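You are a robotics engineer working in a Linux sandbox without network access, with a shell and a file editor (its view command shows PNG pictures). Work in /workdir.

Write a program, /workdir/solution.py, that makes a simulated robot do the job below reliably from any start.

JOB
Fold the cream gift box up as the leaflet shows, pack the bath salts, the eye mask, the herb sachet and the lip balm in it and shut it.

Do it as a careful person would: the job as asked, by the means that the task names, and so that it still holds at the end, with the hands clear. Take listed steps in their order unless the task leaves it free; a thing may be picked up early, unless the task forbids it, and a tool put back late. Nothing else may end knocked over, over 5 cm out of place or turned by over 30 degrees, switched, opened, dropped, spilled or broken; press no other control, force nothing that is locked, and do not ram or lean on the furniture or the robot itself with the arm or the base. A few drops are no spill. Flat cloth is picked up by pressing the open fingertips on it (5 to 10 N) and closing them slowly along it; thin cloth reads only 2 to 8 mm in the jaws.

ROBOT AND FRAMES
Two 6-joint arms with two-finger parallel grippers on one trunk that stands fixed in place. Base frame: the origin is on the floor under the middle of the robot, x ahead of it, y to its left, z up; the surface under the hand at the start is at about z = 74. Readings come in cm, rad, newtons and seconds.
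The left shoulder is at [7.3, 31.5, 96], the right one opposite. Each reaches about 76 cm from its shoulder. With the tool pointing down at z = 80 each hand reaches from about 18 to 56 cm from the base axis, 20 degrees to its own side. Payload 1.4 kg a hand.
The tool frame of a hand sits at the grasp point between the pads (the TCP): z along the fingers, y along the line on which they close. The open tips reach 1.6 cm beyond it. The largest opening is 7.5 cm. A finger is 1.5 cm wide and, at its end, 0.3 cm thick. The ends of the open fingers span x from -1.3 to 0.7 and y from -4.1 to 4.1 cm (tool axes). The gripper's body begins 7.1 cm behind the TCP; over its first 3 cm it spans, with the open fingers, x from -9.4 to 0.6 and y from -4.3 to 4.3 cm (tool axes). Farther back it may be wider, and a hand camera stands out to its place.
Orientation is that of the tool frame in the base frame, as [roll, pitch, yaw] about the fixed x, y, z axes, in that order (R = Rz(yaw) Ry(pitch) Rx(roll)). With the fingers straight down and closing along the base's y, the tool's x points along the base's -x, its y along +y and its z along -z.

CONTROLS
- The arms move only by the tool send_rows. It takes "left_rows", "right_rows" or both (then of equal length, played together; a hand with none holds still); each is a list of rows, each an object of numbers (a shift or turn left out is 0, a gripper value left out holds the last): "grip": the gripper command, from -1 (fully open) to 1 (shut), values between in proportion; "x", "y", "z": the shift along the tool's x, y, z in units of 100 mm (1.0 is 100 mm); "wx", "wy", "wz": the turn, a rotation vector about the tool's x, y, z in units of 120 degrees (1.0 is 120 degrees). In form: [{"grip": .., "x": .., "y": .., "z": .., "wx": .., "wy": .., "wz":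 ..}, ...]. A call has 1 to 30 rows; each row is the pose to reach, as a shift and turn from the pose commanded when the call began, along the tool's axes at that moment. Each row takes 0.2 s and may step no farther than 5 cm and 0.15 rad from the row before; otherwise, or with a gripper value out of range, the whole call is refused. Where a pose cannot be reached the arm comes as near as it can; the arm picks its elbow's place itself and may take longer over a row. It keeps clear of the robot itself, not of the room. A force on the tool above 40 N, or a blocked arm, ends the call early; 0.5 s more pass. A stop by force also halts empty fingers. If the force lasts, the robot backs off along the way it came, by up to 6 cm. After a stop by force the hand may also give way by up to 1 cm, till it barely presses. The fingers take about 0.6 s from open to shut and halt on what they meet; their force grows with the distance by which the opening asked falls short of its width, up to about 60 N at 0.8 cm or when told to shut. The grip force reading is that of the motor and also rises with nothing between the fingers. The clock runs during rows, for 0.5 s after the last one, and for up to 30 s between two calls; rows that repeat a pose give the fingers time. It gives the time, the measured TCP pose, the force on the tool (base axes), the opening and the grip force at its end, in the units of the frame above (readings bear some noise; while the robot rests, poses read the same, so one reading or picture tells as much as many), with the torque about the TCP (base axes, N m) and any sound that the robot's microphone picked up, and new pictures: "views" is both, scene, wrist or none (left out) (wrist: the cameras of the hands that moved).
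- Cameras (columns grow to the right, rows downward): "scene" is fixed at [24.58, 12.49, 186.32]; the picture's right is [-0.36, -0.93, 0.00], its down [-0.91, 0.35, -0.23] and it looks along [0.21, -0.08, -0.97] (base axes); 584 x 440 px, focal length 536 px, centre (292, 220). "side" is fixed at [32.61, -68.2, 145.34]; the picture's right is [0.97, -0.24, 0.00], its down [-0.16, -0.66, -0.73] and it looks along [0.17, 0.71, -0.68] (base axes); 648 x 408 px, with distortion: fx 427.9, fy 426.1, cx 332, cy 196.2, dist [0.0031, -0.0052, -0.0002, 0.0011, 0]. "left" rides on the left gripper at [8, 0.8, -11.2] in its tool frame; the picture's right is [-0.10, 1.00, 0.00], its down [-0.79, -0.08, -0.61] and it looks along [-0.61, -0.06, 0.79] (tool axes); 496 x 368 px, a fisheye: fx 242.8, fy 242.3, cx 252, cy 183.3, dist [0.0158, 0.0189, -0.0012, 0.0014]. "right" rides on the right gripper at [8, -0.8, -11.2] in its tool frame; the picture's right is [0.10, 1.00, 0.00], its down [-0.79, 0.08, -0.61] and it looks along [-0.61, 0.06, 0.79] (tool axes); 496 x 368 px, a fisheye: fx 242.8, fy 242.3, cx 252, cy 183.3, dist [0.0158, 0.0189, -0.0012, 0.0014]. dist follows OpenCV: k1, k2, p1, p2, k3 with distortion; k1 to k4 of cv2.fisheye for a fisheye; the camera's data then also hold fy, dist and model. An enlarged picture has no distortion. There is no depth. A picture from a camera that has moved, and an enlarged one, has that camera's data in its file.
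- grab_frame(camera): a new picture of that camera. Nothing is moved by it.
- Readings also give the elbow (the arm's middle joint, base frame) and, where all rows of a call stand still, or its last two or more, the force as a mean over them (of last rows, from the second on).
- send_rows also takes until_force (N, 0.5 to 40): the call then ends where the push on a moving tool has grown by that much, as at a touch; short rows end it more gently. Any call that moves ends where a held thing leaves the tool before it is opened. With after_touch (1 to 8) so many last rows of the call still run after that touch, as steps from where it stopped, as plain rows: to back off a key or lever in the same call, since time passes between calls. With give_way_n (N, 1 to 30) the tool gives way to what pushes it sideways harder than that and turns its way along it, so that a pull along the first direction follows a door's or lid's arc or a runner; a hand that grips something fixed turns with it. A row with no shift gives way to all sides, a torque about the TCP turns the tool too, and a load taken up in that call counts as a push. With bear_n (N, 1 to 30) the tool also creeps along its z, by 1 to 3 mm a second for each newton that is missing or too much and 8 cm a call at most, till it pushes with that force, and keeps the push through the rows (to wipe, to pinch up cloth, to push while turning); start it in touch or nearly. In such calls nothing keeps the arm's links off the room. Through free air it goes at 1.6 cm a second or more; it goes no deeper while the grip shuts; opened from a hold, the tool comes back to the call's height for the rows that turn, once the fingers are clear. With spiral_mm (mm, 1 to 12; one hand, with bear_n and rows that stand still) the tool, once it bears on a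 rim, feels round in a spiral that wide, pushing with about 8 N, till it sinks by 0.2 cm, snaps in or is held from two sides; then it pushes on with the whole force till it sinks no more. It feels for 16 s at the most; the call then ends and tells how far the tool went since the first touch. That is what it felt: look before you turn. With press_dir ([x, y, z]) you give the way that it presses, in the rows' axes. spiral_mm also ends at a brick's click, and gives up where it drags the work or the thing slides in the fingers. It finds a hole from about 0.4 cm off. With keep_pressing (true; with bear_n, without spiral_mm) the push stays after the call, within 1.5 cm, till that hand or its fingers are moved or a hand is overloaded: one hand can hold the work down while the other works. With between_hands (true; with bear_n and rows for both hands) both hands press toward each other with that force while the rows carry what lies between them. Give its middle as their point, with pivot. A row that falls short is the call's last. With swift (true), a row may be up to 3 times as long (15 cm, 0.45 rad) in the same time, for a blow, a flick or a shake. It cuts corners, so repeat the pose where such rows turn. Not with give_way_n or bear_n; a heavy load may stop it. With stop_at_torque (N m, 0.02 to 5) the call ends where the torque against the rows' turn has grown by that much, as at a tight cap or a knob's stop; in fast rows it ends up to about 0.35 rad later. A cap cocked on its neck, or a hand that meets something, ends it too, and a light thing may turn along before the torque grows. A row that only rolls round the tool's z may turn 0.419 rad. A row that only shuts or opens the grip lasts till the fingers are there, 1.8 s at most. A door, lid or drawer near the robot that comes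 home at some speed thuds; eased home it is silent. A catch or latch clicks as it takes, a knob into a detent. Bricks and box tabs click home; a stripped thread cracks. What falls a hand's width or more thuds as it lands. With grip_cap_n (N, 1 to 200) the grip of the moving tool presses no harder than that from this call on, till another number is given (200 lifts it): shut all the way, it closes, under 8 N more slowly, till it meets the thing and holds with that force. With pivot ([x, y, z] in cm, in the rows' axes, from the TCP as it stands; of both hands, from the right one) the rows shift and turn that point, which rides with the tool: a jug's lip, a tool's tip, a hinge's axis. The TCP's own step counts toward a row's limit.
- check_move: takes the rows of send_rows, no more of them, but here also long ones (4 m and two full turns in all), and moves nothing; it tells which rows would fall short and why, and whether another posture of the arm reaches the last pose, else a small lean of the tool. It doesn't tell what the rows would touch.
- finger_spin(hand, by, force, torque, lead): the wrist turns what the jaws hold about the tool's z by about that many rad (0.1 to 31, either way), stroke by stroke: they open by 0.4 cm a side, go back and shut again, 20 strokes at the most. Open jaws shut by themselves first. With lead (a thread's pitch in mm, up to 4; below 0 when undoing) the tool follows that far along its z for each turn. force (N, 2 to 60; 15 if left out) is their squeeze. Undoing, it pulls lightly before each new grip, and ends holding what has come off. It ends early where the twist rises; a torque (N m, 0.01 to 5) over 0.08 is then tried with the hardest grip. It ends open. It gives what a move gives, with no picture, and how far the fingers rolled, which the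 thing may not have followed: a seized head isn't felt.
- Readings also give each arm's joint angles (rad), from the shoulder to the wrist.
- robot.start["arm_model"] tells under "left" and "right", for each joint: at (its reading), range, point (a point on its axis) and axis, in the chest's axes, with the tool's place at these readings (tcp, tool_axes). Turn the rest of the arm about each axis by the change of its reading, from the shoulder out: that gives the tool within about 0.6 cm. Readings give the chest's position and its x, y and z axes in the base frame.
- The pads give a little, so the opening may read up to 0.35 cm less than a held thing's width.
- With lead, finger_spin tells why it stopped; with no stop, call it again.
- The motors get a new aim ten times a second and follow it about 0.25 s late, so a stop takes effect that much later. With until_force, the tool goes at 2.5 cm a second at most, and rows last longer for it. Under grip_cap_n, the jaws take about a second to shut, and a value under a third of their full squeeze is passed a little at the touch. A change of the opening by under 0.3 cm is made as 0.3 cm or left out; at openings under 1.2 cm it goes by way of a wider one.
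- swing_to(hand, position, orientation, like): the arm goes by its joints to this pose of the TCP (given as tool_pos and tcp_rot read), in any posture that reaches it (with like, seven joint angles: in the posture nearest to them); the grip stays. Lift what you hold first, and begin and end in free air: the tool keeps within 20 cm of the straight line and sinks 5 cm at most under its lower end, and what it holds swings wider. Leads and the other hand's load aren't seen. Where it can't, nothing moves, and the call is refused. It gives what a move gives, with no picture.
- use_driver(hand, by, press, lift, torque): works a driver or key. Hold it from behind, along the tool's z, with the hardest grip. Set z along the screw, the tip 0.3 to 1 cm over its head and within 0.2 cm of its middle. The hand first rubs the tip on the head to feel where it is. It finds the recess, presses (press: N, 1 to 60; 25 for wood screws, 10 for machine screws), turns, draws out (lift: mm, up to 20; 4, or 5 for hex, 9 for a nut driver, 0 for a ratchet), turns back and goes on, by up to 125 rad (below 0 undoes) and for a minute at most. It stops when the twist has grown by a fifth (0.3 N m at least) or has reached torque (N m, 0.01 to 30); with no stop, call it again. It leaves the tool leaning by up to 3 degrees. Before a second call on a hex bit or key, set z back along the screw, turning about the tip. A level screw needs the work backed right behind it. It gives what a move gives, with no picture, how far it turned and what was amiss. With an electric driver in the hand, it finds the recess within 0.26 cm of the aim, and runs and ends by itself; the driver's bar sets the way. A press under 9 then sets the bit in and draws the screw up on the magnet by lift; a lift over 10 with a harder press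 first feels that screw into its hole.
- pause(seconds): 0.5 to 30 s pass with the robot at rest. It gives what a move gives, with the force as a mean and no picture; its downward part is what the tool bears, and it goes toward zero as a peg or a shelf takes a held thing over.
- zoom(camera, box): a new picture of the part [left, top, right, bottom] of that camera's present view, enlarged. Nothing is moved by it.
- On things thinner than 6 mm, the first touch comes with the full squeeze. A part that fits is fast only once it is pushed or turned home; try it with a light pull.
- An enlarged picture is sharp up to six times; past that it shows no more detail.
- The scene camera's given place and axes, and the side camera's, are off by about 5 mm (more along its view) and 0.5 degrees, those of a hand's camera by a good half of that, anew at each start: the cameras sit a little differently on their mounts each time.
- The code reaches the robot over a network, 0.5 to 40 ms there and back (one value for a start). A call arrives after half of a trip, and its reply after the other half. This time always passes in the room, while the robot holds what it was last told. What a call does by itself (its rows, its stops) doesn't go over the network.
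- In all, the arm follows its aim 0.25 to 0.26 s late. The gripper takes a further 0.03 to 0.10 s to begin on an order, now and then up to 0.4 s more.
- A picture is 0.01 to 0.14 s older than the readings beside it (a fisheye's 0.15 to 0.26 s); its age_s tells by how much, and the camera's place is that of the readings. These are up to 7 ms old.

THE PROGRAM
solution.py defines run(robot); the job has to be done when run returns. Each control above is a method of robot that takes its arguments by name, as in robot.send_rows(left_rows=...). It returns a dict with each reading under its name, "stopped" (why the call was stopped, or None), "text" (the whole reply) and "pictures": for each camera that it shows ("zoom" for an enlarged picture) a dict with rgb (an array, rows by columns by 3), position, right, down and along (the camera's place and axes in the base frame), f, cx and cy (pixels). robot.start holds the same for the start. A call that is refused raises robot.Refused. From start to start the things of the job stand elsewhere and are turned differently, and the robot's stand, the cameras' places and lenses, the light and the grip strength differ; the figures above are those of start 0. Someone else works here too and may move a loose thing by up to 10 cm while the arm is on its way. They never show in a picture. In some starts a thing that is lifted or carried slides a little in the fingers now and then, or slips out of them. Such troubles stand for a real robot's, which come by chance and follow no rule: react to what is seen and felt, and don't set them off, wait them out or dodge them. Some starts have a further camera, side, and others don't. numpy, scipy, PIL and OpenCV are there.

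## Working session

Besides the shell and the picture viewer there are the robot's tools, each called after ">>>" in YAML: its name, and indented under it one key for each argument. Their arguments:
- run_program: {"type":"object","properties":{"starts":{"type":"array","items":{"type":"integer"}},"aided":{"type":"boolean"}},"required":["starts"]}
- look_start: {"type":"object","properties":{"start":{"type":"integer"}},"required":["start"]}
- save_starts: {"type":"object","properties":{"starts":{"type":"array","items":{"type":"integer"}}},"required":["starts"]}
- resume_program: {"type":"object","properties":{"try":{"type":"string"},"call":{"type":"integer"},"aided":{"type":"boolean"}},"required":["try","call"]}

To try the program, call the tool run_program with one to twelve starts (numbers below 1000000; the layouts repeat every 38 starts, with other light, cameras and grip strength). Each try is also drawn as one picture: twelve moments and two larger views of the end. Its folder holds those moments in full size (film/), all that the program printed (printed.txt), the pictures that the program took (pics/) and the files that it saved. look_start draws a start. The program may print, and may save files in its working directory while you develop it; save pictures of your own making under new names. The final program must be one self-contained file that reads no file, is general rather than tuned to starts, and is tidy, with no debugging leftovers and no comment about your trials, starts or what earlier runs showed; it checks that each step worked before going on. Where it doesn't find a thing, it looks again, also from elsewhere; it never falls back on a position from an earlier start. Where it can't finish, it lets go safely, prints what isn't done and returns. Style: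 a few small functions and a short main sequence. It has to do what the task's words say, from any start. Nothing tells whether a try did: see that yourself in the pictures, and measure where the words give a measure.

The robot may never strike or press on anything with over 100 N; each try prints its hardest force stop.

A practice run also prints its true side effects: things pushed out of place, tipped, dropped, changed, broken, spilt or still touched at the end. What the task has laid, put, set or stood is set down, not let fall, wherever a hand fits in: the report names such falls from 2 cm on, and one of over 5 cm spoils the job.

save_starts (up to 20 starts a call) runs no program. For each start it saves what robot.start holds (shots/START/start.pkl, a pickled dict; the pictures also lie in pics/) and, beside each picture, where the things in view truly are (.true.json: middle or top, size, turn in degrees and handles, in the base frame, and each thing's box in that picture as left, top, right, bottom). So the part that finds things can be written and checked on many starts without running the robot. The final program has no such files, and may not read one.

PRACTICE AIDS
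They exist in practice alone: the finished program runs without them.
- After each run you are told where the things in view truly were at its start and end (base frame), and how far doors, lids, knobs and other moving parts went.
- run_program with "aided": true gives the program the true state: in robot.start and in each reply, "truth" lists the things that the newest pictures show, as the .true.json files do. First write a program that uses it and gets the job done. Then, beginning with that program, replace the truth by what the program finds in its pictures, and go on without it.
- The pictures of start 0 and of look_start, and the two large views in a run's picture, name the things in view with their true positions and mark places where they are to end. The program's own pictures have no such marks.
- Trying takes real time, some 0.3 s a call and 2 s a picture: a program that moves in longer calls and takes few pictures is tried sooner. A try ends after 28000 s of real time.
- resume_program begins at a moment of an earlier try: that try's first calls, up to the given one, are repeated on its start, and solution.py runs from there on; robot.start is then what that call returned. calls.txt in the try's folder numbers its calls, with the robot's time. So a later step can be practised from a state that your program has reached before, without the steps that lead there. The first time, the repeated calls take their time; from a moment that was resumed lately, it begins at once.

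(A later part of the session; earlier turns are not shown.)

```bash
cd /workdir && cat src/kin.py src/model.py src/cam.py src/arm.py src/body.py
```

```text
import re
from collections import namedtuple
from contextlib import contextmanager, suppress
from functools import lru_cache
from itertools import islice, product

import numpy as np
import cv2
from scipy.spatial.distance import cdist
from scipy.spatial.transform import Rotation

# ---------------------------------------------------------------- geometry
# Lengths are in cm. A hand's pose is a 4 x 4 matrix: the tool's axes, placed at the fingertips.

UP = np.array([0.0, 0.0, 1.0])


def unit(v):
    v = np.asarray(v, float)
    return v / (np.linalg.norm(v) + 1e-12)


def cross(a, b):
    return np.array([a[1] * b[2] - a[2] * b[1], a[2] * b[0] - a[0] * b[2], a[0] * b[1] - a[1] * b[0]])


def rotation(vector):
    return cv2.Rodrigues(np.asarray(vector, float))[0]


def rotvec(R):
    return Rotation.from_matrix(R).as_rotvec()


def turn(axis, degrees):
    return rotation(unit(axis) * np.radians(degrees))


def heading(degrees):
    return np.array([np.cos(np.radians(degrees)), np.sin(np.radians(degrees)), 0.0])


def rigid(R, t):
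    T = np.eye(4)
    T[:3, :3], T[:3, 3] = R, t
    return T


def placed(place):
    """The pose of something that stands at x, y, z and is turned about the upright."""
    return rigid(rotation(place[3] * UP), place[:3])


def nudge(six):
    return rigid(rotation(six[3:]), six[:3])


def inverse(T):
    return rigid(T[:3, :3].T, -T[:3, :3].T @ T[:3, 3])


def carry(T, points):
    return np.asarray(points, float) @ T[:3, :3].T + T[:3, 3]


def shifted(T, by):
    return rigid(T[:3, :3], T[:3, 3] + by)


def between(A, B, part):
    R = A[:3, :3] @ rotation(part * rotvec(A[:3, :3].T @ B[:3, :3]))
    return rigid(R, A[:3, 3] + part * (B[:3, 3] - A[:3, 3]))


def apart(A, B):
    """Distance (cm) and angle (rad) between two poses."""
    return np.linalg.norm(B[:3, 3] - A[:3, 3]), np.linalg.norm(rotvec(A[:3, :3].T @ B[:3, :3]))


def frame(z, x):
    """Tool axes with the fingers along z and the hand camera towards x."""
    z = unit(z)
    x = unit(np.asarray(x, float) - z * np.dot(x, z))
    return np.column_stack([x, cross(z, x), z])


def lean(towards, tilt, camera):
    """Tool axes pointing down with the camera on one heading, then leant over towards another (degrees)."""
    return turn(cross(UP, heading(towards)), tilt) @ frame(-UP, heading(camera))


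# ---------------------------------------------------------------- the arms

SIDE = {"left": 1.0, "right": -1.0}
TIP = 1.6
ARM_BASE = np.array([6.0, -30.0, 96.0])
JOINT_LOW = np.array([-2.583, -1.536, 0.35, -1.536, 0.035, -2.059])
JOINT_HIGH = np.array([3.019, 2.059, 3.054, 1.536, 3.107, 2.059])


def forward(hand, q):
    """The hand's pose at these joint angles, and a point and the axis of each joint. The left arm is a mirror image."""
    mirror = np.array([1.0, -SIDE[hand], 1.0])
    out, n = heading(np.degrees(q[0])), heading(np.degrees(q[0]) + 90)

    def along(pitch):
        return np.sin(pitch) * out + np.cos(pitch) * UP

    shoulder = ARM_BASE + 2.0 * out
    elbow = shoulder + 26.4 * along(q[1])
    fore = elbow + 24.5 * along(q[1] + q[2]) - 6.0 * along(q[1] + q[2] + np.pi / 2)
    u = along(q[1] + q[2] + q[3])
    wrist = fore + 7.4 * u
    z, x0 = np.cos(q[4]) * n + np.sin(q[4]) * u, cross(n, u)
    x = np.cos(q[5]) * x0 + np.sin(q[5]) * cross(z, x0)
    pose = rigid(frame(z * mirror, x * mirror), (wrist + (16.63 + TIP) * z + 4.4 * x) * mirror)
    points = np.array([ARM_BASE, shoulder, elbow, fore, wrist, wrist]) * mirror
    return pose, points, np.array([UP, n, n, n, x0, z]) * mirror * mirror[1]


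def joints_for(hand, pose):
    """Joint angles for a pose; where it is too far away, the elbow's angle falls below its range."""
    mirror = np.array([1.0, -SIDE[hand], 1.0])
    x, z = pose[:3, 0] * mirror, pose[:3, 2] * mirror
    wrist = pose[:3, 3] * mirror - (16.63 + TIP) * z - 4.4 * x - ARM_BASE
    q1 = np.arctan2(wrist[1], wrist[0])
    out, n = heading(np.degrees(q1)), heading(np.degrees(q1) + 90)
    pitch = np.arctan2(z @ out, z[2])
    u = np.sin(pitch) * out + np.cos(pitch) * UP
    r, h = (wrist - 7.4 * u) @ out - 2.0, wrist[2] - 7.4 * u[2]
    a, b = 26.4, np.hypot(24.5, 6.0)
    c = (r * r + h * h - a * a - b * b) / (2 * a * b)
    bend = np.arccos(np.clip(c, -1, 1))
    q2 = np.arctan2(r, h) - np.arctan2(b * np.sin(bend), a + b * np.cos(bend))
    q3 = bend + np.arctan2(6.0, 24.5) - max(0.0, c - 1)
    q4 = (pitch - q2 - q3 + np.pi) % (2 * np.pi) - np.pi
    x0 = cross(n, u)
    return np.array([q1, q2, q3, q4, np.arccos(np.clip(z @ n, -1, 1)), np.arctan2(cross(x0, x) @ z, x0 @ x)])


def joint_margin(hand, pose):
    """How far (rad) a pose lies inside the joints' ranges; negative where it can't be reached."""
    q = joints_for(hand, pose)
    return float(np.minimum(q - JOINT_LOW, JOINT_HIGH - q).min())


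def jacobian(hand, q):
    """Shift (cm) and turn of the fingertips for a radian of each joint."""
    pose, points, axes = forward(hand, q)
    return np.vstack([np.cross(axes, pose[:3, 3] - points).T, axes.T])


def wrench(force, arm=(0, 0, 0)):
    """A force that acts this far from the middle of the fingertips, and its moment."""
    return np.concatenate([force, cross(arm, force)])


# ---------------------------------------------------------------- the box
# Box frame (cm): origin under the middle of the floor, x to its right side, y to the lid, z up.

TABLE = 74.0
CARD = 0.3


def mirrored(half):
    return half + [(-x, y) for x, y in reversed(half)]


def box_panels():
    """name: (parent, a point of the crease, the way out from the crease, outline in the flat blank)"""
    panels = {
        "floor": (None, (0, 0), (0, 0), mirrored([(8.65, -7.91), (8.65, 7.91)])),
        "front": ("floor", (0, -7.91), (0, -1), mirrored([(8.62, -7.91), (8.77, -8.4), (8.77, -12.81)])),
        "top": ("front", (0, -12.81), (0, -1), mirrored([(8.33, -12.81), (8.33, -13.5)])),
        "inner": ("top", (0, -13.5), (0, -1), mirrored([(8.32, -13.5), (8.03, -18.08), (6.5, -18.08), (6.2, -18.38),
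                                                       (3.22, -18.38), (2.95, -18.08)])),
        "back": ("floor", (0, 7.91), (0, 1), mirrored([(8.6, 7.91), (8.6, 12.81)])),
        "lid": ("back", (0, 12.81), (0, 1), mirrored([(8.22, 12.81), (8.22, 27.6)])),
        "flap": ("lid", (0, 27.6), (0, 1), mirrored([(7.68, 27.6), (6.5, 31.62)])),
    }
    for s, tag in ((1, "+"), (-1, "-")):
        for name, parent, at, out, outline in (
            ("side", "floor", (8.65, 0), (1, 0), [(8.65, -7.57), (13.5, -7.57), (13.5, 7.57), (8.65, 7.57)]),
            ("front ear", "side" + tag, (0, -7.57), (0, -1),
             [(8.95, -7.57), (8.95, -13.45), (12.28, -13.45), (13.3, -11.43), (13.3, -7.57)]),
            ("back ear", "side" + tag, (0, 7.57), (0, 1),
             [(8.95, 7.57), (13.28, 7.57), (13.28, 11.2), (12.26, 13.17), (8.95, 13.17)]),
            ("wing", "lid", (8.2, 0), (1, 0), [(8.2, 13.44), (8.95, 13.6), (9.75, 14.12), (10.6, 15.05), (11.4, 16.25),
                                               (12.22, 17.88), (12.22, 25.25), (8.2, 26.86)]),
        ):
            panels[name + tag] = (parent, (s * at[0], at[1]), (s * out[0], out[1]), [(s * x, y) for x, y in outline])
    return panels


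PANELS = box_panels()
SLOTS = [[(s * 2.9, -7.45), (s * 6.55, -7.45), (s * 6.55, -6.96), (s * 2.9, -6.96)] for s in (1, -1)]


def folded(angles):
    """For each panel, the map from the flat blank to the box frame at these crease angles (degrees)."""
    maps = {"floor": np.eye(4)}
    for name, (parent, at, out, _) in PANELS.items():
        if parent:
            R = rotation(np.radians(angles.get(name, 0.0)) * np.array([out[1], -out[0], 0]))
            pivot = np.array([*at, CARD / 2])
            maps[name] = maps[parent] @ rigid(R, pivot - R @ pivot)
    return maps


# ---------------------------------------------------------------- cameras

def camera_pose(pic):
    return rigid(np.column_stack([pic["right"], pic["down"], pic["along"]]), pic["position"])


def pixels(pic, c):
    """Pixel indices (column, row) of points given in the camera's own axes."""
    z = np.maximum(c[..., 2], 1e-6)
    if pic.get("model") == "fisheye":
        r = np.hypot(c[..., 0], c[..., 1]) + 1e-9
        a = np.arctan2(r, c[..., 2])
        k = pic["dist"]
        scale = a * (1 + a ** 2 * (k[0] + a ** 2 * (k[1] + a ** 2 * (k[2] + a ** 2 * k[3])))) / r
        x, y = c[..., 0] * scale, c[..., 1] * scale
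    else:
        x, y = c[..., 0] / z, c[..., 1] / z
    return np.stack([x * pic["f"] + pic["cx"] - 0.5, y * pic.get("fy", pic["f"]) + pic["cy"] - 0.5], -1)


def sample(image, uv):
    uv = np.asarray(uv, np.float32)
    flat = uv.reshape(-1, uv.shape[-2], 2) if uv.ndim > 2 else uv[None]
    out = cv2.remap(image, flat, None, cv2.INTER_LINEAR, borderMode=cv2.BORDER_REPLICATE)
    return out.reshape(uv.shape[:-1] + image.shape[2:])


# ---------------------------------------------------------------- moving the soft arms

STIFFNESS = np.array([80.0, 80.0, 80.0, 20.0, 10.0, 10.0]) * 100      # N cm for a radian
FLEX = 0.08                                                           # unread give, as a share of the read one
DRAG_UP = np.array([5.0, 13.0, 12.0, 10.0, 9.0, 7.0]) / 1000          # how far a moving joint trails its aim
DRAG_DOWN = np.array([5.0, 20.0, 12.0, 12.0, 9.0, 7.0]) / 1000
OPEN = 7.5


class Trouble(Exception):
    pass


class Arm:
    """Moves a hand through true poses, allowing for its joints' offsets, friction and softness."""

    def __init__(self, robot, hand, belief):
        self.robot, self.hand, self.belief = robot, hand, belief
        self.read(robot.start)
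        self.rest(self.read_pose)

    def read(self, reply):
        R = Rotation.from_euler("xyz", reply[self.hand + "_tcp_rot"]).as_matrix()
        self.read_pose = rigid(R, reply[self.hand + "_tool_pos"] + TIP * R[:, 2])
        self.width, self.force = reply[self.hand + "_width"], np.array(reply[self.hand + "_force"])

    def rest(self, aim):
        """Starts afresh from where the hand is."""
        self.aim, self.lead, self.push = aim, np.zeros(6), np.zeros(6)
        self.wanted = self.q

    @property
    def q(self):
        q = joints_for(self.hand, self.read_pose)
        return q - FLEX * (joints_for(self.hand, self.aim) - q - self.lead)

    def true_pose(self, q):
        return forward(self.hand, q + self.belief[self.hand])[0]

    @property
    def pose(self):
        return self.true_pose(self.q)

    @property
    def goal(self):
        return self.true_pose(self.wanted)

    @property
    def lack(self):
        return self.goal[:3, 3] - self.pose[:3, 3]

    def joints(self, pose):
        return joints_for(self.hand, pose) - self.belief[self.hand]

    def force_for(self, shift):
        """The push (N) that would shift the free fingertips that far."""
        J = jacobian(self.hand, self.wanted)[:3]
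        return np.linalg.solve(J * ((1 + FLEX) / STIFFNESS) @ J.T, shift)

    def line(self, *poses, pace=2.5):
        """Joint readings along straight lines through the poses, pace cm a row."""
        path, start = [], self.goal
        for pose in poses:
            far, angle = apart(start, pose)
            n = int(max(far / pace, angle / min(0.11, 0.07 * pace))) + 1
            path += [self.joints(between(start, pose, k / n)) for k in range(1, n + 1)]
            start = pose
        return path

    def script(self, path, push=(0, 0, 0), width=None, hold=0):
        """Aims and openings that play a path while the push on the fingertips (N) goes over to the one given."""
        if np.any((path < JOINT_LOW - 0.03) | (path > JOINT_HIGH + 0.03)):
            raise Trouble(f"the {self.hand} arm can't reach that far")
        aims, pushes = [self.aim], np.linspace(self.push, np.pad(push, (0, 6 - len(push))), len(path) + 1)[1:]
        for q, force in zip(path, pushes):
            self.lead = np.clip(self.lead + 6 * (q - self.wanted), np.minimum(self.lead, -DRAG_DOWN),
                                np.maximum(self.lead, DRAG_UP))
            self.wanted, self.push = q, force
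            q = q + self.lead + force @ jacobian(self.hand, q) * (1 + FLEX) / STIFFNESS
            last, aim = aims[-1], forward(self.hand, np.clip(q, JOINT_LOW + 0.01, JOINT_HIGH - 0.01))[0]
            far, angle = apart(last, aim)
            n = int(max(far / 4.6, angle / 0.145)) + 1
            aims += [between(last, aim, k / n) for k in range(1, n + 1)]
        widths = [None] * len(aims) if width is None else np.linspace(*np.resize(width, 2), len(aims))
        steps = list(zip(aims, widths))[1:]
        return steps + steps[-1:] * hold

    def row(self, aim, width):
        to_tcp = rigid(np.eye(3), -TIP * UP)
        step = inverse(self.aim @ to_tcp) @ aim @ to_tcp
        numbers = [*step[:3, 3] / 10, *np.degrees(rotvec(step[:3, :3])) / 120]
        row = dict(zip(("x", "y", "z", "wx", "wy", "wz"), map(float, numbers)))
        return row if width is None else {**row, "grip": float(1 - 2 * width / OPEN)}

    def follow(self, path, push=(0, 0, 0), width=None, hold=0, **options):
        play({self: self.script(path, push, width, hold)}, **options)

    def move(self, *poses, pace=2.5, **options):
        self.follow(self.line(*poses, pace=pace), **options)

    def shift(self, by, **options):
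        self.move(shifted(self.goal, by), **options)

    def settle(self, within=0.1):
        """In free air: takes up what the hand still lacks of its goal."""
        for _ in range(3):
            if np.linalg.norm(self.lack) < within:
                break
            goal, self.wanted = self.wanted, self.q
            self.lead = np.clip(joints_for(self.hand, self.aim) - self.wanted, -2 * DRAG_DOWN, 2 * DRAG_UP)
            self.follow([goal])

    def grip(self, width, **options):
        self.follow([self.wanted], push=self.push, width=width, **options)

    def press(self, force):
        """Pushes with that force (N) from where the fingertips are."""
        self.wanted, force = self.q, np.pad(force, (0, 6 - len(force)))
        self.lead = np.clip(6 * (force @ jacobian(self.hand, self.wanted)) / STIFFNESS, -DRAG_DOWN, DRAG_UP) * 0.5
        self.follow([self.wanted] * (2 + int(np.linalg.norm(force) / 3)), push=force)


def play(scripts, **options):
    """Sends each arm its script, all at once."""
    count = max(map(len, scripts.values()))
    for first in range(0, count, 30):
        parts = {arm: (steps + steps[-1:] * count)[first:min(first + 30, count)] for arm, steps in scripts.items()}
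        rows = {arm.hand + "_rows": [arm.row(*step) for step in steps] for arm, steps in parts.items()}
        reply = next(iter(scripts)).robot.send_rows(**rows, **options)
        short = next((why for key, why in reply.items() if "out of reach" in key), None)
        for arm, steps in parts.items():
            arm.read(reply)
            aims = [arm.aim] + [aim for aim, _ in steps]
            if reply["stopped"] or short:
                arm.rest(arm.read_pose if reply["stopped"] else last_reached(aims, short))
            else:
                arm.aim = aims[-1]
        if reply["stopped"] or short:
            raise Trouble(f"a move was stopped: {reply['stopped'] or short}")


def last_reached(aims, why):
    """Where the aim has got to in a call that fell short."""
    row, *missing = map(float, re.search(r"row (\d+):.*?short by ([\d.]+) cm and ([\d.]+) rad", why).groups())
    before, after = aims[int(row) - 1:int(row) + 1]
    whole = np.array(apart(before, after)) * [1, 20] + 1e-6
    return between(after, before, min(1.0, (np.array(missing) * [1, 20] / whole)[whole.argmax()]))


# ---------------------------------------------------------------- keeping clear; bulk is told as balls: x, y, z, radius

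def beads(a, b, count):
    return np.linspace(a, b, count).tolist()


FINGER = np.array(beads([0.2, 0.3, -1.6, 0.4], [-1.6, 0.3, -1.6, 0.4], 3)
                  + beads([0.0, 0.5, -3.0, 0.6], [-2.8, 0.5, -3.0, 0.6], 3)
                  + beads([-0.3, 0.9, -4.8, 0.9], [-4.2, 0.9, -4.8, 0.9], 4)
                  + beads([-0.6, 1.2, -7.0, 1.3], [-8.2, 1.2, -7.2, 1.3], 5))
PALM = np.array([[x, y, -9.8, 1.9] for x in (-1.2, -4.4, -7.6) for y in (-2.7, 0, 2.7)]
                + beads([-4.4, 0, -13.0, 3.5], [-4.4, 0, -16.0, 3.5], 2)
                + beads([0.5, 0, -13.0, 1.2], [5.5, 0, -13.2, 1.2], 3) + [[8.6, 0, -13.6, 2.2]])
UNFIT = 12.0
LINKS = 9           # how many of an arm's balls lie between its wrist and shoulder
TRUNK_FRONT, TRUNK_TOP = 15.8, 86.0
PANEL_GAPS = np.array([cv2.distanceTransform(1 - mask, cv2.DIST_L2, 5) / 10 for mask in PANEL_MASKS])


def hand_balls(pose, width):
    finger = FINGER + [0, width / 2, 0, 0]
    balls = np.vstack([finger, finger * [1, -1, 1, 1], PALM])
    return np.column_stack([carry(pose, balls[:, :3]), balls[:, 3]])


def arm_balls(hand, q, width):
    """The fingers first, then the rest of the hand, then the links."""
    pose, (_, shoulder, elbow, fore, wrist, _), axes = forward(hand, q)
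    links = [[*wrist, 4.0], [*(wrist + 5.0 * SIDE[hand] * axes[4]), 4.6], *beads([*fore, 4.8], [*(elbow + 3 * UP), 6.4], 6),
             *beads([*elbow, 5.0], [*shoulder, 5.0], 5)[1:-1]]
    return np.vstack([hand_balls(pose, width), links])


def gap_between(a, b):
    return (cdist(a[:, :3], b[:, :3]) - a[:, 3:] - b[:, 3]).min(initial=np.inf)


def gaps_to_ledge(balls, facing, front, top):
    """For the table or the trunk, whose front faces along x (1) or against it (-1)."""
    return np.hypot(np.maximum(facing * (balls[:, 0] - front), 0), np.maximum(balls[:, 2] - top, 0)) - balls[:, 3]


def gaps_to_panels(balls, poses):
    local = (balls[:, :3] - poses[:, None, :3, 3]) @ poses[:, :3, :3]
    cell = np.clip((local[..., :2] + 35) * 10, 0, 699).astype(int)
    beside = PANEL_GAPS[np.arange(len(poses))[:, None] % len(PANELS), cell[..., 1], cell[..., 0]] + np.maximum(local[..., 1] - 35, 0)
    return np.hypot(beside, np.maximum(np.abs(local[..., 2] - CARD / 2) - CARD / 2, 0)) - balls[:, 3]


def penalty(gap, least, enough):
    """Nothing with room enough, 1 at the least gap, and soon more than UNFIT below that."""
    short = max(0.0, (enough - gap) / (enough - least))
    return short ** 2 + 100 * max(0.0, short - 1)


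def cheapest(options, cost):
    """Of (cost so far, option) pairs, the one that is cheapest with its further cost(option, budget); and that sum."""
    best, lowest = None, np.inf
    for so_far, option in sorted(options, key=lambda pair: pair[0]):
        if so_far >= lowest:
            break
        total = so_far + cost(option, lowest - so_far)
        if total < lowest:
            best, lowest = option, total
    return best, lowest
```

```bash
cd /workdir && cat src/est.py src/place.py
```

```text
# ---------------------------------------------------------------- what is known, and how well

CREASES = [name for name in PANELS if name != "floor"]
MOUNT = [0.3] * 3 + [0.007] * 3
SPREAD = {"left": [0.03] * 6, "right": [0.03] * 6, "left camera": MOUNT, "right camera": MOUNT,
          "scene camera": [0.6, 0.6, 1.2] + [0.01] * 3, "sway": [0.08] * 3 + [0.004] * 3,
          "box": [2.0, 2.0, 0.05, 0.1], "creases": [0.2] * len(CREASES)}


class Belief:
    """Kalman estimate of the joints' offsets, the cameras' mounts, the box's place and its creases' angles."""

    def __init__(self):
        ends = np.cumsum([len(s) for s in SPREAD.values()])
        self.index = {name: np.arange(end - len(s), end) for (name, s), end in zip(SPREAD.items(), ends)}
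        self.index.update({name: self.index["creases"][[k]] for k, name in enumerate(CREASES)})
        self.x = np.zeros(ends[-1])
        self.P = np.diag(np.concatenate(list(SPREAD.values())) ** 2)

    def __getitem__(self, name):
        return self.x[self.index[name]]

    def assume(self, name, value, spread):
        i = self.index[name]
        self.x[i], self.P[i, :], self.P[:, i] = value, 0, 0
        self.P[i, i] = np.square(spread)

    def doubt(self, name, spread):
        self.P[self.index[name], self.index[name]] += np.square(spread)

    def slopes(self, predict, names):
        """The prediction, and how it changes with each of the unknowns named."""
        base = predict()
        J = np.zeros((*base.shape, len(self.x)))
        for i in np.concatenate([self.index[name] for name in names]):
            self.x[i] += 1e-4
            J[..., i] = (predict() - base) / 1e-4
            self.x[i] -= 1e-4
        return base, J

    def fuse(self, before, J, miss, noise, slack=0.0):
        """One step of a robust update of the estimate `before`. Returns the covariance that goes with it."""
        miss = miss + J @ (self.x - before)
        step, prior = self.x - before, np.linalg.inv(self.P)
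        for wide in (4.0, 2.0, 1.0, 1.0):
            weight = 1 / noise ** 2 / (1 + ((miss - J @ step) / (wide * np.maximum(slack, noise))) ** 2)
            P = np.linalg.inv(prior + J.T @ (J * weight[:, None]))
            step = P @ J.T @ (weight * miss)
        self.x = before + step
        return P

    def learn(self, predict, names, seen, noise):
        base, J = self.slopes(predict, names)
        spread = np.sqrt(((J @ self.P) * J).sum(1))
        self.P = self.fuse(self.x.copy(), J, seen - base, np.full(len(J), noise), spread)

    @property
    def box(self):
        return placed(self["box"])

    @property
    def angles(self):
        return dict(zip(CREASES, self["creases"]))


class View:
    """A picture together with the way its camera's true pose follows from the belief."""

    def __init__(self, belief, pic, arm=None, blockers=np.zeros((0, 4))):
        self.belief, self.pic, self.arm, self.blockers = belief, pic, arm, blockers
        self.name = arm.hand if arm else "scene"
        self.q = arm.q if arm else None
        self.mount = inverse(arm.read_pose) @ camera_pose(pic) if arm else camera_pose(pic)
        self.unknowns = [self.name + " camera"] + ([self.name, "sway"] if arm else [])
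        rgb = cv2.GaussianBlur(pic["rgb"].astype(np.float32), (0, 0), 0.7)
        self.light = rgb.mean(2)
        self.warmth = (rgb[..., 0] - rgb[..., 2]) / (self.light + 10)

    def on_hand(self):
        return self.mount @ nudge(self.belief[self.name + " camera"])

    def camera(self):
        if not self.arm:
            return self.on_hand()
        return self.arm.true_pose(self.q) @ nudge(self.belief["sway"]) @ self.on_hand()

    def pixels(self, points):
        return pixels(self.pic, carry(inverse(self.camera()), points))

    def shows(self, points):
        """Which points lie in the picture, with no arm in front of them."""
        camera, size = self.camera(), np.array(self.light.shape[::-1])
        rays, balls = carry(inverse(camera), points), carry(inverse(camera), self.blockers[:, :3])
        far, uv = np.linalg.norm(rays, axis=1)[:, None], pixels(self.pic, rays)
        along = np.clip(rays / far @ balls.T, 0, far)
        past = np.sqrt(np.maximum((balls ** 2).sum(1) - 2 * along * (rays / far @ balls.T) + along ** 2, 0))
        hidden = (past < 1.15 * self.blockers[:, 3] + 0.2) & (np.linalg.norm(balls, axis=1) > self.blockers[:, 3] + 3)
        return ~hidden.any(1) & np.all((uv > 6) & (uv < size - 6), 1) & (rays[:, 2] > 0.4 * far[:, 0])


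def outline_samples():
    """Points along the panels' edges in the flat blank: panel number, place and outward direction."""
    found = []
    for k, (_, _, _, outline) in enumerate(PANELS.values()):
        corners = np.array(outline, float)
        sign = np.sign(cv2.contourArea(corners.astype(np.float32), True))
        for a, b in zip(corners, np.roll(corners, -1, 0)):
            along = unit(b - a)
            for s in np.arange(0.3, np.linalg.norm(b - a) - 0.2, 0.5):
                found.append([k, *(a + s * along), CARD / 2, sign * along[1], -sign * along[0], 0])
    found = np.array(found)
    return found[:, 0].astype(int), found[:, 1:4], found[:, 4:]


EDGE_PANEL, EDGE_POINT, EDGE_OUT = outline_samples()


def panel_poses(belief):
    return belief.box @ np.array(list(folded(belief.angles).values()))


def place_points(poses, points):
    return np.einsum("nij,nj->ni", poses[:, :3, :3], points) + poses[:, :3, 3]


def first_hits(poses, eye, points):
    """For rays from the eye through the points, where each first meets a panel (1 is at the point), and which."""
    nearest, which = np.full(len(points), np.inf), np.full(len(points), -1)
    for k, (T, mask) in enumerate(zip(poses, PANEL_MASKS)):
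        e, p = carry(inverse(T), eye), carry(inverse(T), points)
        for face in (0.0, CARD):
            t = (face - e[2]) / (p[:, 2] - e[2] + 1e-9)
            cell = np.clip(((e + t[:, None] * (p - e))[:, :2] + 35) * 10, 0, 699).astype(int)
            hit = (mask[cell[:, 1], cell[:, 0]] > 0) & (t > 0) & (t < nearest)
            nearest[hit], which[hit] = t[hit], k
    return nearest, which


PANEL_MASKS = [cv2.fillPoly(np.zeros((700, 700), np.uint8), [((np.array(o) + 35) * 160 - 8).astype(np.int32)], 1, shift=4)
               for _, _, _, o in PANELS.values()]


def outlines(view):
    """The edge points that show against the table: panel, place in the blank, and outward direction in the picture."""
    poses, eye = panel_poses(view.belief), view.camera()[:3, 3]
    T = poses[EDGE_PANEL]
    middle = place_points(T, EDGE_POINT)
    local_eye = np.einsum("nji,nj->ni", T[:, :3, :3], eye - middle)
    far_face = -np.sign(local_eye[:, 2]) * np.sign((local_eye * EDGE_OUT).sum(1))
    points = EDGE_POINT + far_face[:, None] * UP * CARD / 2
    along = np.cross(UP, EDGE_OUT)
    across = np.cross(along, local_eye)
    across *= (np.sign((across * EDGE_OUT).sum(1)) / np.linalg.norm(across, axis=1))[:, None]
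    uv = view.pixels(place_points(T, points))
    tangent = view.pixels(place_points(T, points + 0.05 * along)) - uv
    normal = tangent[:, ::-1] * [1, -1] / (np.linalg.norm(tangent, axis=1)[:, None] + 1e-9)
    normal *= np.sign((normal * (view.pixels(place_points(T, points + 0.05 * across)) - uv)).sum(1))[:, None]
    clear = np.all([first_hits(poses, eye, place_points(T, points + gap * across))[1] < 0 for gap in (0.2, 0.7)], 0)
    keep = clear & view.shows(middle)
    return EDGE_PANEL[keep], points[keep], normal[keep]


def nearest_edges(view, uv, normal, reach):
    """How far out along each normal the card ends in the picture, and whether it does."""
    s = np.arange(-reach.max() - 3, reach.max() + 3.01, 0.5)
    line = uv[:, None] + normal[:, None] * s[None, :, None]
    warmth, light = sample(view.warmth, line), sample(view.light, line)
    drop = (warmth[:, :-4] - warmth[:, 4:]) * (np.minimum(light[:, :-4], light[:, 4:]) > 55)
    k = (drop * (np.abs(s[2:-2]) <= reach[:, None]))[:, 1:-1].argmax(1) + 1
    a, b, c = (drop[np.arange(len(k)), k + d] for d in (-1, 0, 1))
    return s[2:-2][k] + 0.25 * np.clip((a - c) / (a - 2 * b + c - 1e-9), -1, 1), b > 0.1


def fit_box(view):
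    """Brings the belief in line with the box's outline in a picture. Returns the share of it that was found."""
    belief = view.belief
    belief.assume("sway", 0, SPREAD["sway"])
    before, P, share = belief.x.copy(), belief.P, 0.0
    for most in (25, 14, 8, 4, 3):
        panel, points, normal = outlines(view)
        if len(panel) < 10:
            return 0.0
        uv, J = belief.slopes(lambda: view.pixels(place_points(panel_poses(belief)[panel], points)),
                              view.unknowns + ["box", "creases"])
        J = np.einsum("ni,nij->nj", normal, J)
        reach = np.clip(2.5 * np.sqrt(((J @ belief.P) * J).sum(1)), 3, most)
        miss, found = nearest_edges(view, uv, normal, reach)
        P = belief.fuse(before, J[found], miss[found], np.ones(found.sum()), reach[found] / 4)
        share = np.mean(found & (np.abs(miss) < 1.5))
    belief.P = P
    return share


def fit_fingertips(view):
    """Learns where the hand camera sits from the dark fingertips against the card."""
    half = view.arm.width / 2 + 0.17
    tips = np.array([[0.6, y, 0.03] for y in ((-half, half) if half > 2 else (0.0,))])

    def predict():
        return pixels(view.pic, carry(inverse(view.on_hand()), tips)).ravel()

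    seen = []
    for u, v in predict().reshape(-1, 2):
        grid = np.stack(np.meshgrid(u + np.arange(-18, 18, 0.25), v + np.arange(-18, 30, 0.25)), -1)
        patch = sample(view.light, grid)
        dark = patch < np.mean(np.percentile(patch, [5, 70]))
        count, labels = cv2.connectedComponents(dark.astype(np.uint8))
        rows, columns = np.nonzero(labels == np.argmax(np.bincount(labels[-1], dark[-1], count)))
        if np.percentile(patch, 70) < 2 * np.percentile(patch, 5) or not 8 < rows.min() < 150:
            return False
        top = rows < rows.min() + 8
        seen += [grid[rows[top], columns[top], 0].mean(), grid[rows.min(), 0, 1]]
    view.seen = np.array(seen) - predict()
    view.belief.learn(predict, [view.name + " camera"], np.array(seen), 0.5)
    return True


# ---------------------------------------------------------------- putting the box where the hands have room

EASY = 4.0          # a plan that costs less is good enough
DRAG_FORCE = 8.0


@contextmanager
def supposing(work, place):
    """Lets the box stand elsewhere, in thought."""
    index, real = work.belief.index["box"], work.belief["box"]
    work.belief.x[index] = place
    yield
    work.belief.x[index] = real


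def card_points(work):
    return place_points(np.array(list(folded(work.belief.angles).values()))[EDGE_PANEL], EDGE_POINT)[::3]


def clearance(work, points, place):
    """The least by which the card is clear of things and of the trunk, and its middle behind the table's edge."""
    points = carry(placed(place), points)
    return min(gap_between(np.pad(points, ((0, 0), (0, 1))), work.things) - 1.5, points[:, 0].min() - TRUNK_FRONT - 1.5,
               points[:, 0].mean() - work.edge - 3, place[0] - work.edge - 4)


def walls_up(work):
    return [name for name in ("side+", "side-") if work.belief.angles[name] > 60]


def free_places(work, liked):
    """Places to which the box can be slid, those near the one liked first. A flat blank keeps its turn."""
    here, points = work.belief["box"], card_points(work)
    turns = np.radians(liked[2] + np.arange(-45, 46, 15)) if walls_up(work) else here[3:]
    places = [np.array([x, y, here[2], here[3] + (yaw - here[3] + np.pi) % (2 * np.pi) - np.pi])
              for x, y, yaw in product(liked[0] + np.arange(-3, 16, 3), liked[1] + np.arange(-16, 13, 4), turns)]
    places.sort(key=lambda p: np.hypot(p[0] - liked[0], (p[1] - liked[1]) / 2) + 8 * (1 - np.cos(p[3] - np.radians(liked[2]))) ** 0.5)
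    least = min(clearance(work, points, here) - 0.3, 0)
    return (p for p in places if clearance(work, points, p) > 0
            and all(clearance(work, points, between) > least for between in np.linspace(here, p, 8)))


def holds(work):
    """Ways to take hold of the box, with their cost: jaws on a side wall, or else a finger on the floor."""
    now = work.belief.angles
    if walls_up(work):
        return [(abs(spot) / 20 + (slant / 30) ** 2, grip_step(name, {name: 86}, (s * 11.8, spot), turn(UP, slant) @ [-s, 0, 0], camera))
                for name in walls_up(work) for s in [PANELS[name][2][0]]
                for spot, slant, camera in product((0, -3, 3), (0, -20, 20), (1, -1))]
    return [((tilt / 50) ** 2 + np.hypot(*spot) / 30, Step(rigid(lean(way, tilt, way + camera), [*spot, CARD]), 0.0, now, -np.eye(3), DRAG_FORCE))
            for spot, way, tilt, camera in product(((0, 0), (0, -5), (0, 5), (5, 0)), range(0, 360, 45), (8, 25), (0, 90, -90))]


def slide(work, place):
    """Slides the box towards a place, as far as one hand can with one hold."""
    here, gripped = work.belief["box"], bool(walls_up(work))

    def cost(option, budget):
        arm, step, part = option
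        total = 0.0
        for at in np.linspace(here + part * (place - here), here, 4):
            with supposing(work, at):
                total = max(total, stroke_cost(work, arm, [step, drawn_back(step)], PANELS)[0])
            if total > min(budget, UNFIT):
                return np.inf
        return total

    best, _ = cheapest([(so_far + 6 * (1 - part), (arm, step, part)) for so_far, step in holds(work)
                        for arm in work.arms for part in (1.0, 0.6, 0.3)], cost)
    if not best:
        raise Trouble("no hand can move the box")
    arm, step, part = best
    park(work, work.other(arm))
    travel(work, arm, work.belief.box @ drawn_back(step).pose, 3.5 * gripped)
    work.aim(arm)
    here = work.belief["box"]
    arm.move(work.belief.box @ step.pose, pace=1.0)
    push = np.zeros(3) if gripped else DRAG_FORCE * (0.5 * unit((place - here)[:3] * [1, 1, 0]) - UP)
    arm.grip(0, hold=1) if gripped else arm.press(push * UP)
    held, start = inverse(work.belief.box) @ arm.goal, arm.pose
    arm.follow([arm.wanted] * 2, push=push)
    arm.move(*[placed(at) @ held for at in np.linspace(here, here + part * (place - here), 9)[1:]], pace=1.2, push=push, hold=2)
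    box = arm.pose @ inverse(start) @ work.belief.box
    turned = rotvec(box[:3, :3] @ work.belief.box[:3, :3].T)[2] * gripped
    work.belief.assume("box", [*box[:2, 3], here[2], here[3] + turned], [1.0, 1.0, 0.05, 0.06])
    arm.grip(3.0, hold=1) if gripped else arm.follow([arm.wanted] * 3)
    arm.move(arm.goal @ rigid(np.eye(3), -4 * UP), pace=1.5)
    work.look(arm)
    return part == 1


def bring(work, place):
    let_go(work)
    for attempt in range(5):
        if slide(work, place):
            return
    raise Trouble("the box doesn't get to its place")


def with_room(work, liked, plan):
    """plan() gives a cost and what is to be done; if that is too awkward where the box stands, the box is moved first."""
    for attempt in range(4):
        cost, *found = plan()
        if cost < EASY * (1 + attempt) and cost < UNFIT:
            return found
        let_go(work)
        tried = []
        for place in islice(free_places(work, liked), 60):
            with supposing(work, place):
                tried.append((plan()[0], place))
            if tried[-1][0] < 0.75 * EASY + len(tried) / 15:
                break
        lowest, place = min(tried, key=lambda pair: pair[0], default=(np.inf, None))
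        if lowest < min(cost - 1, UNFIT):
            bring(work, place)
        elif cost < UNFIT:
            return plan()[1:]
    raise Trouble("the hands find no room for it")
```

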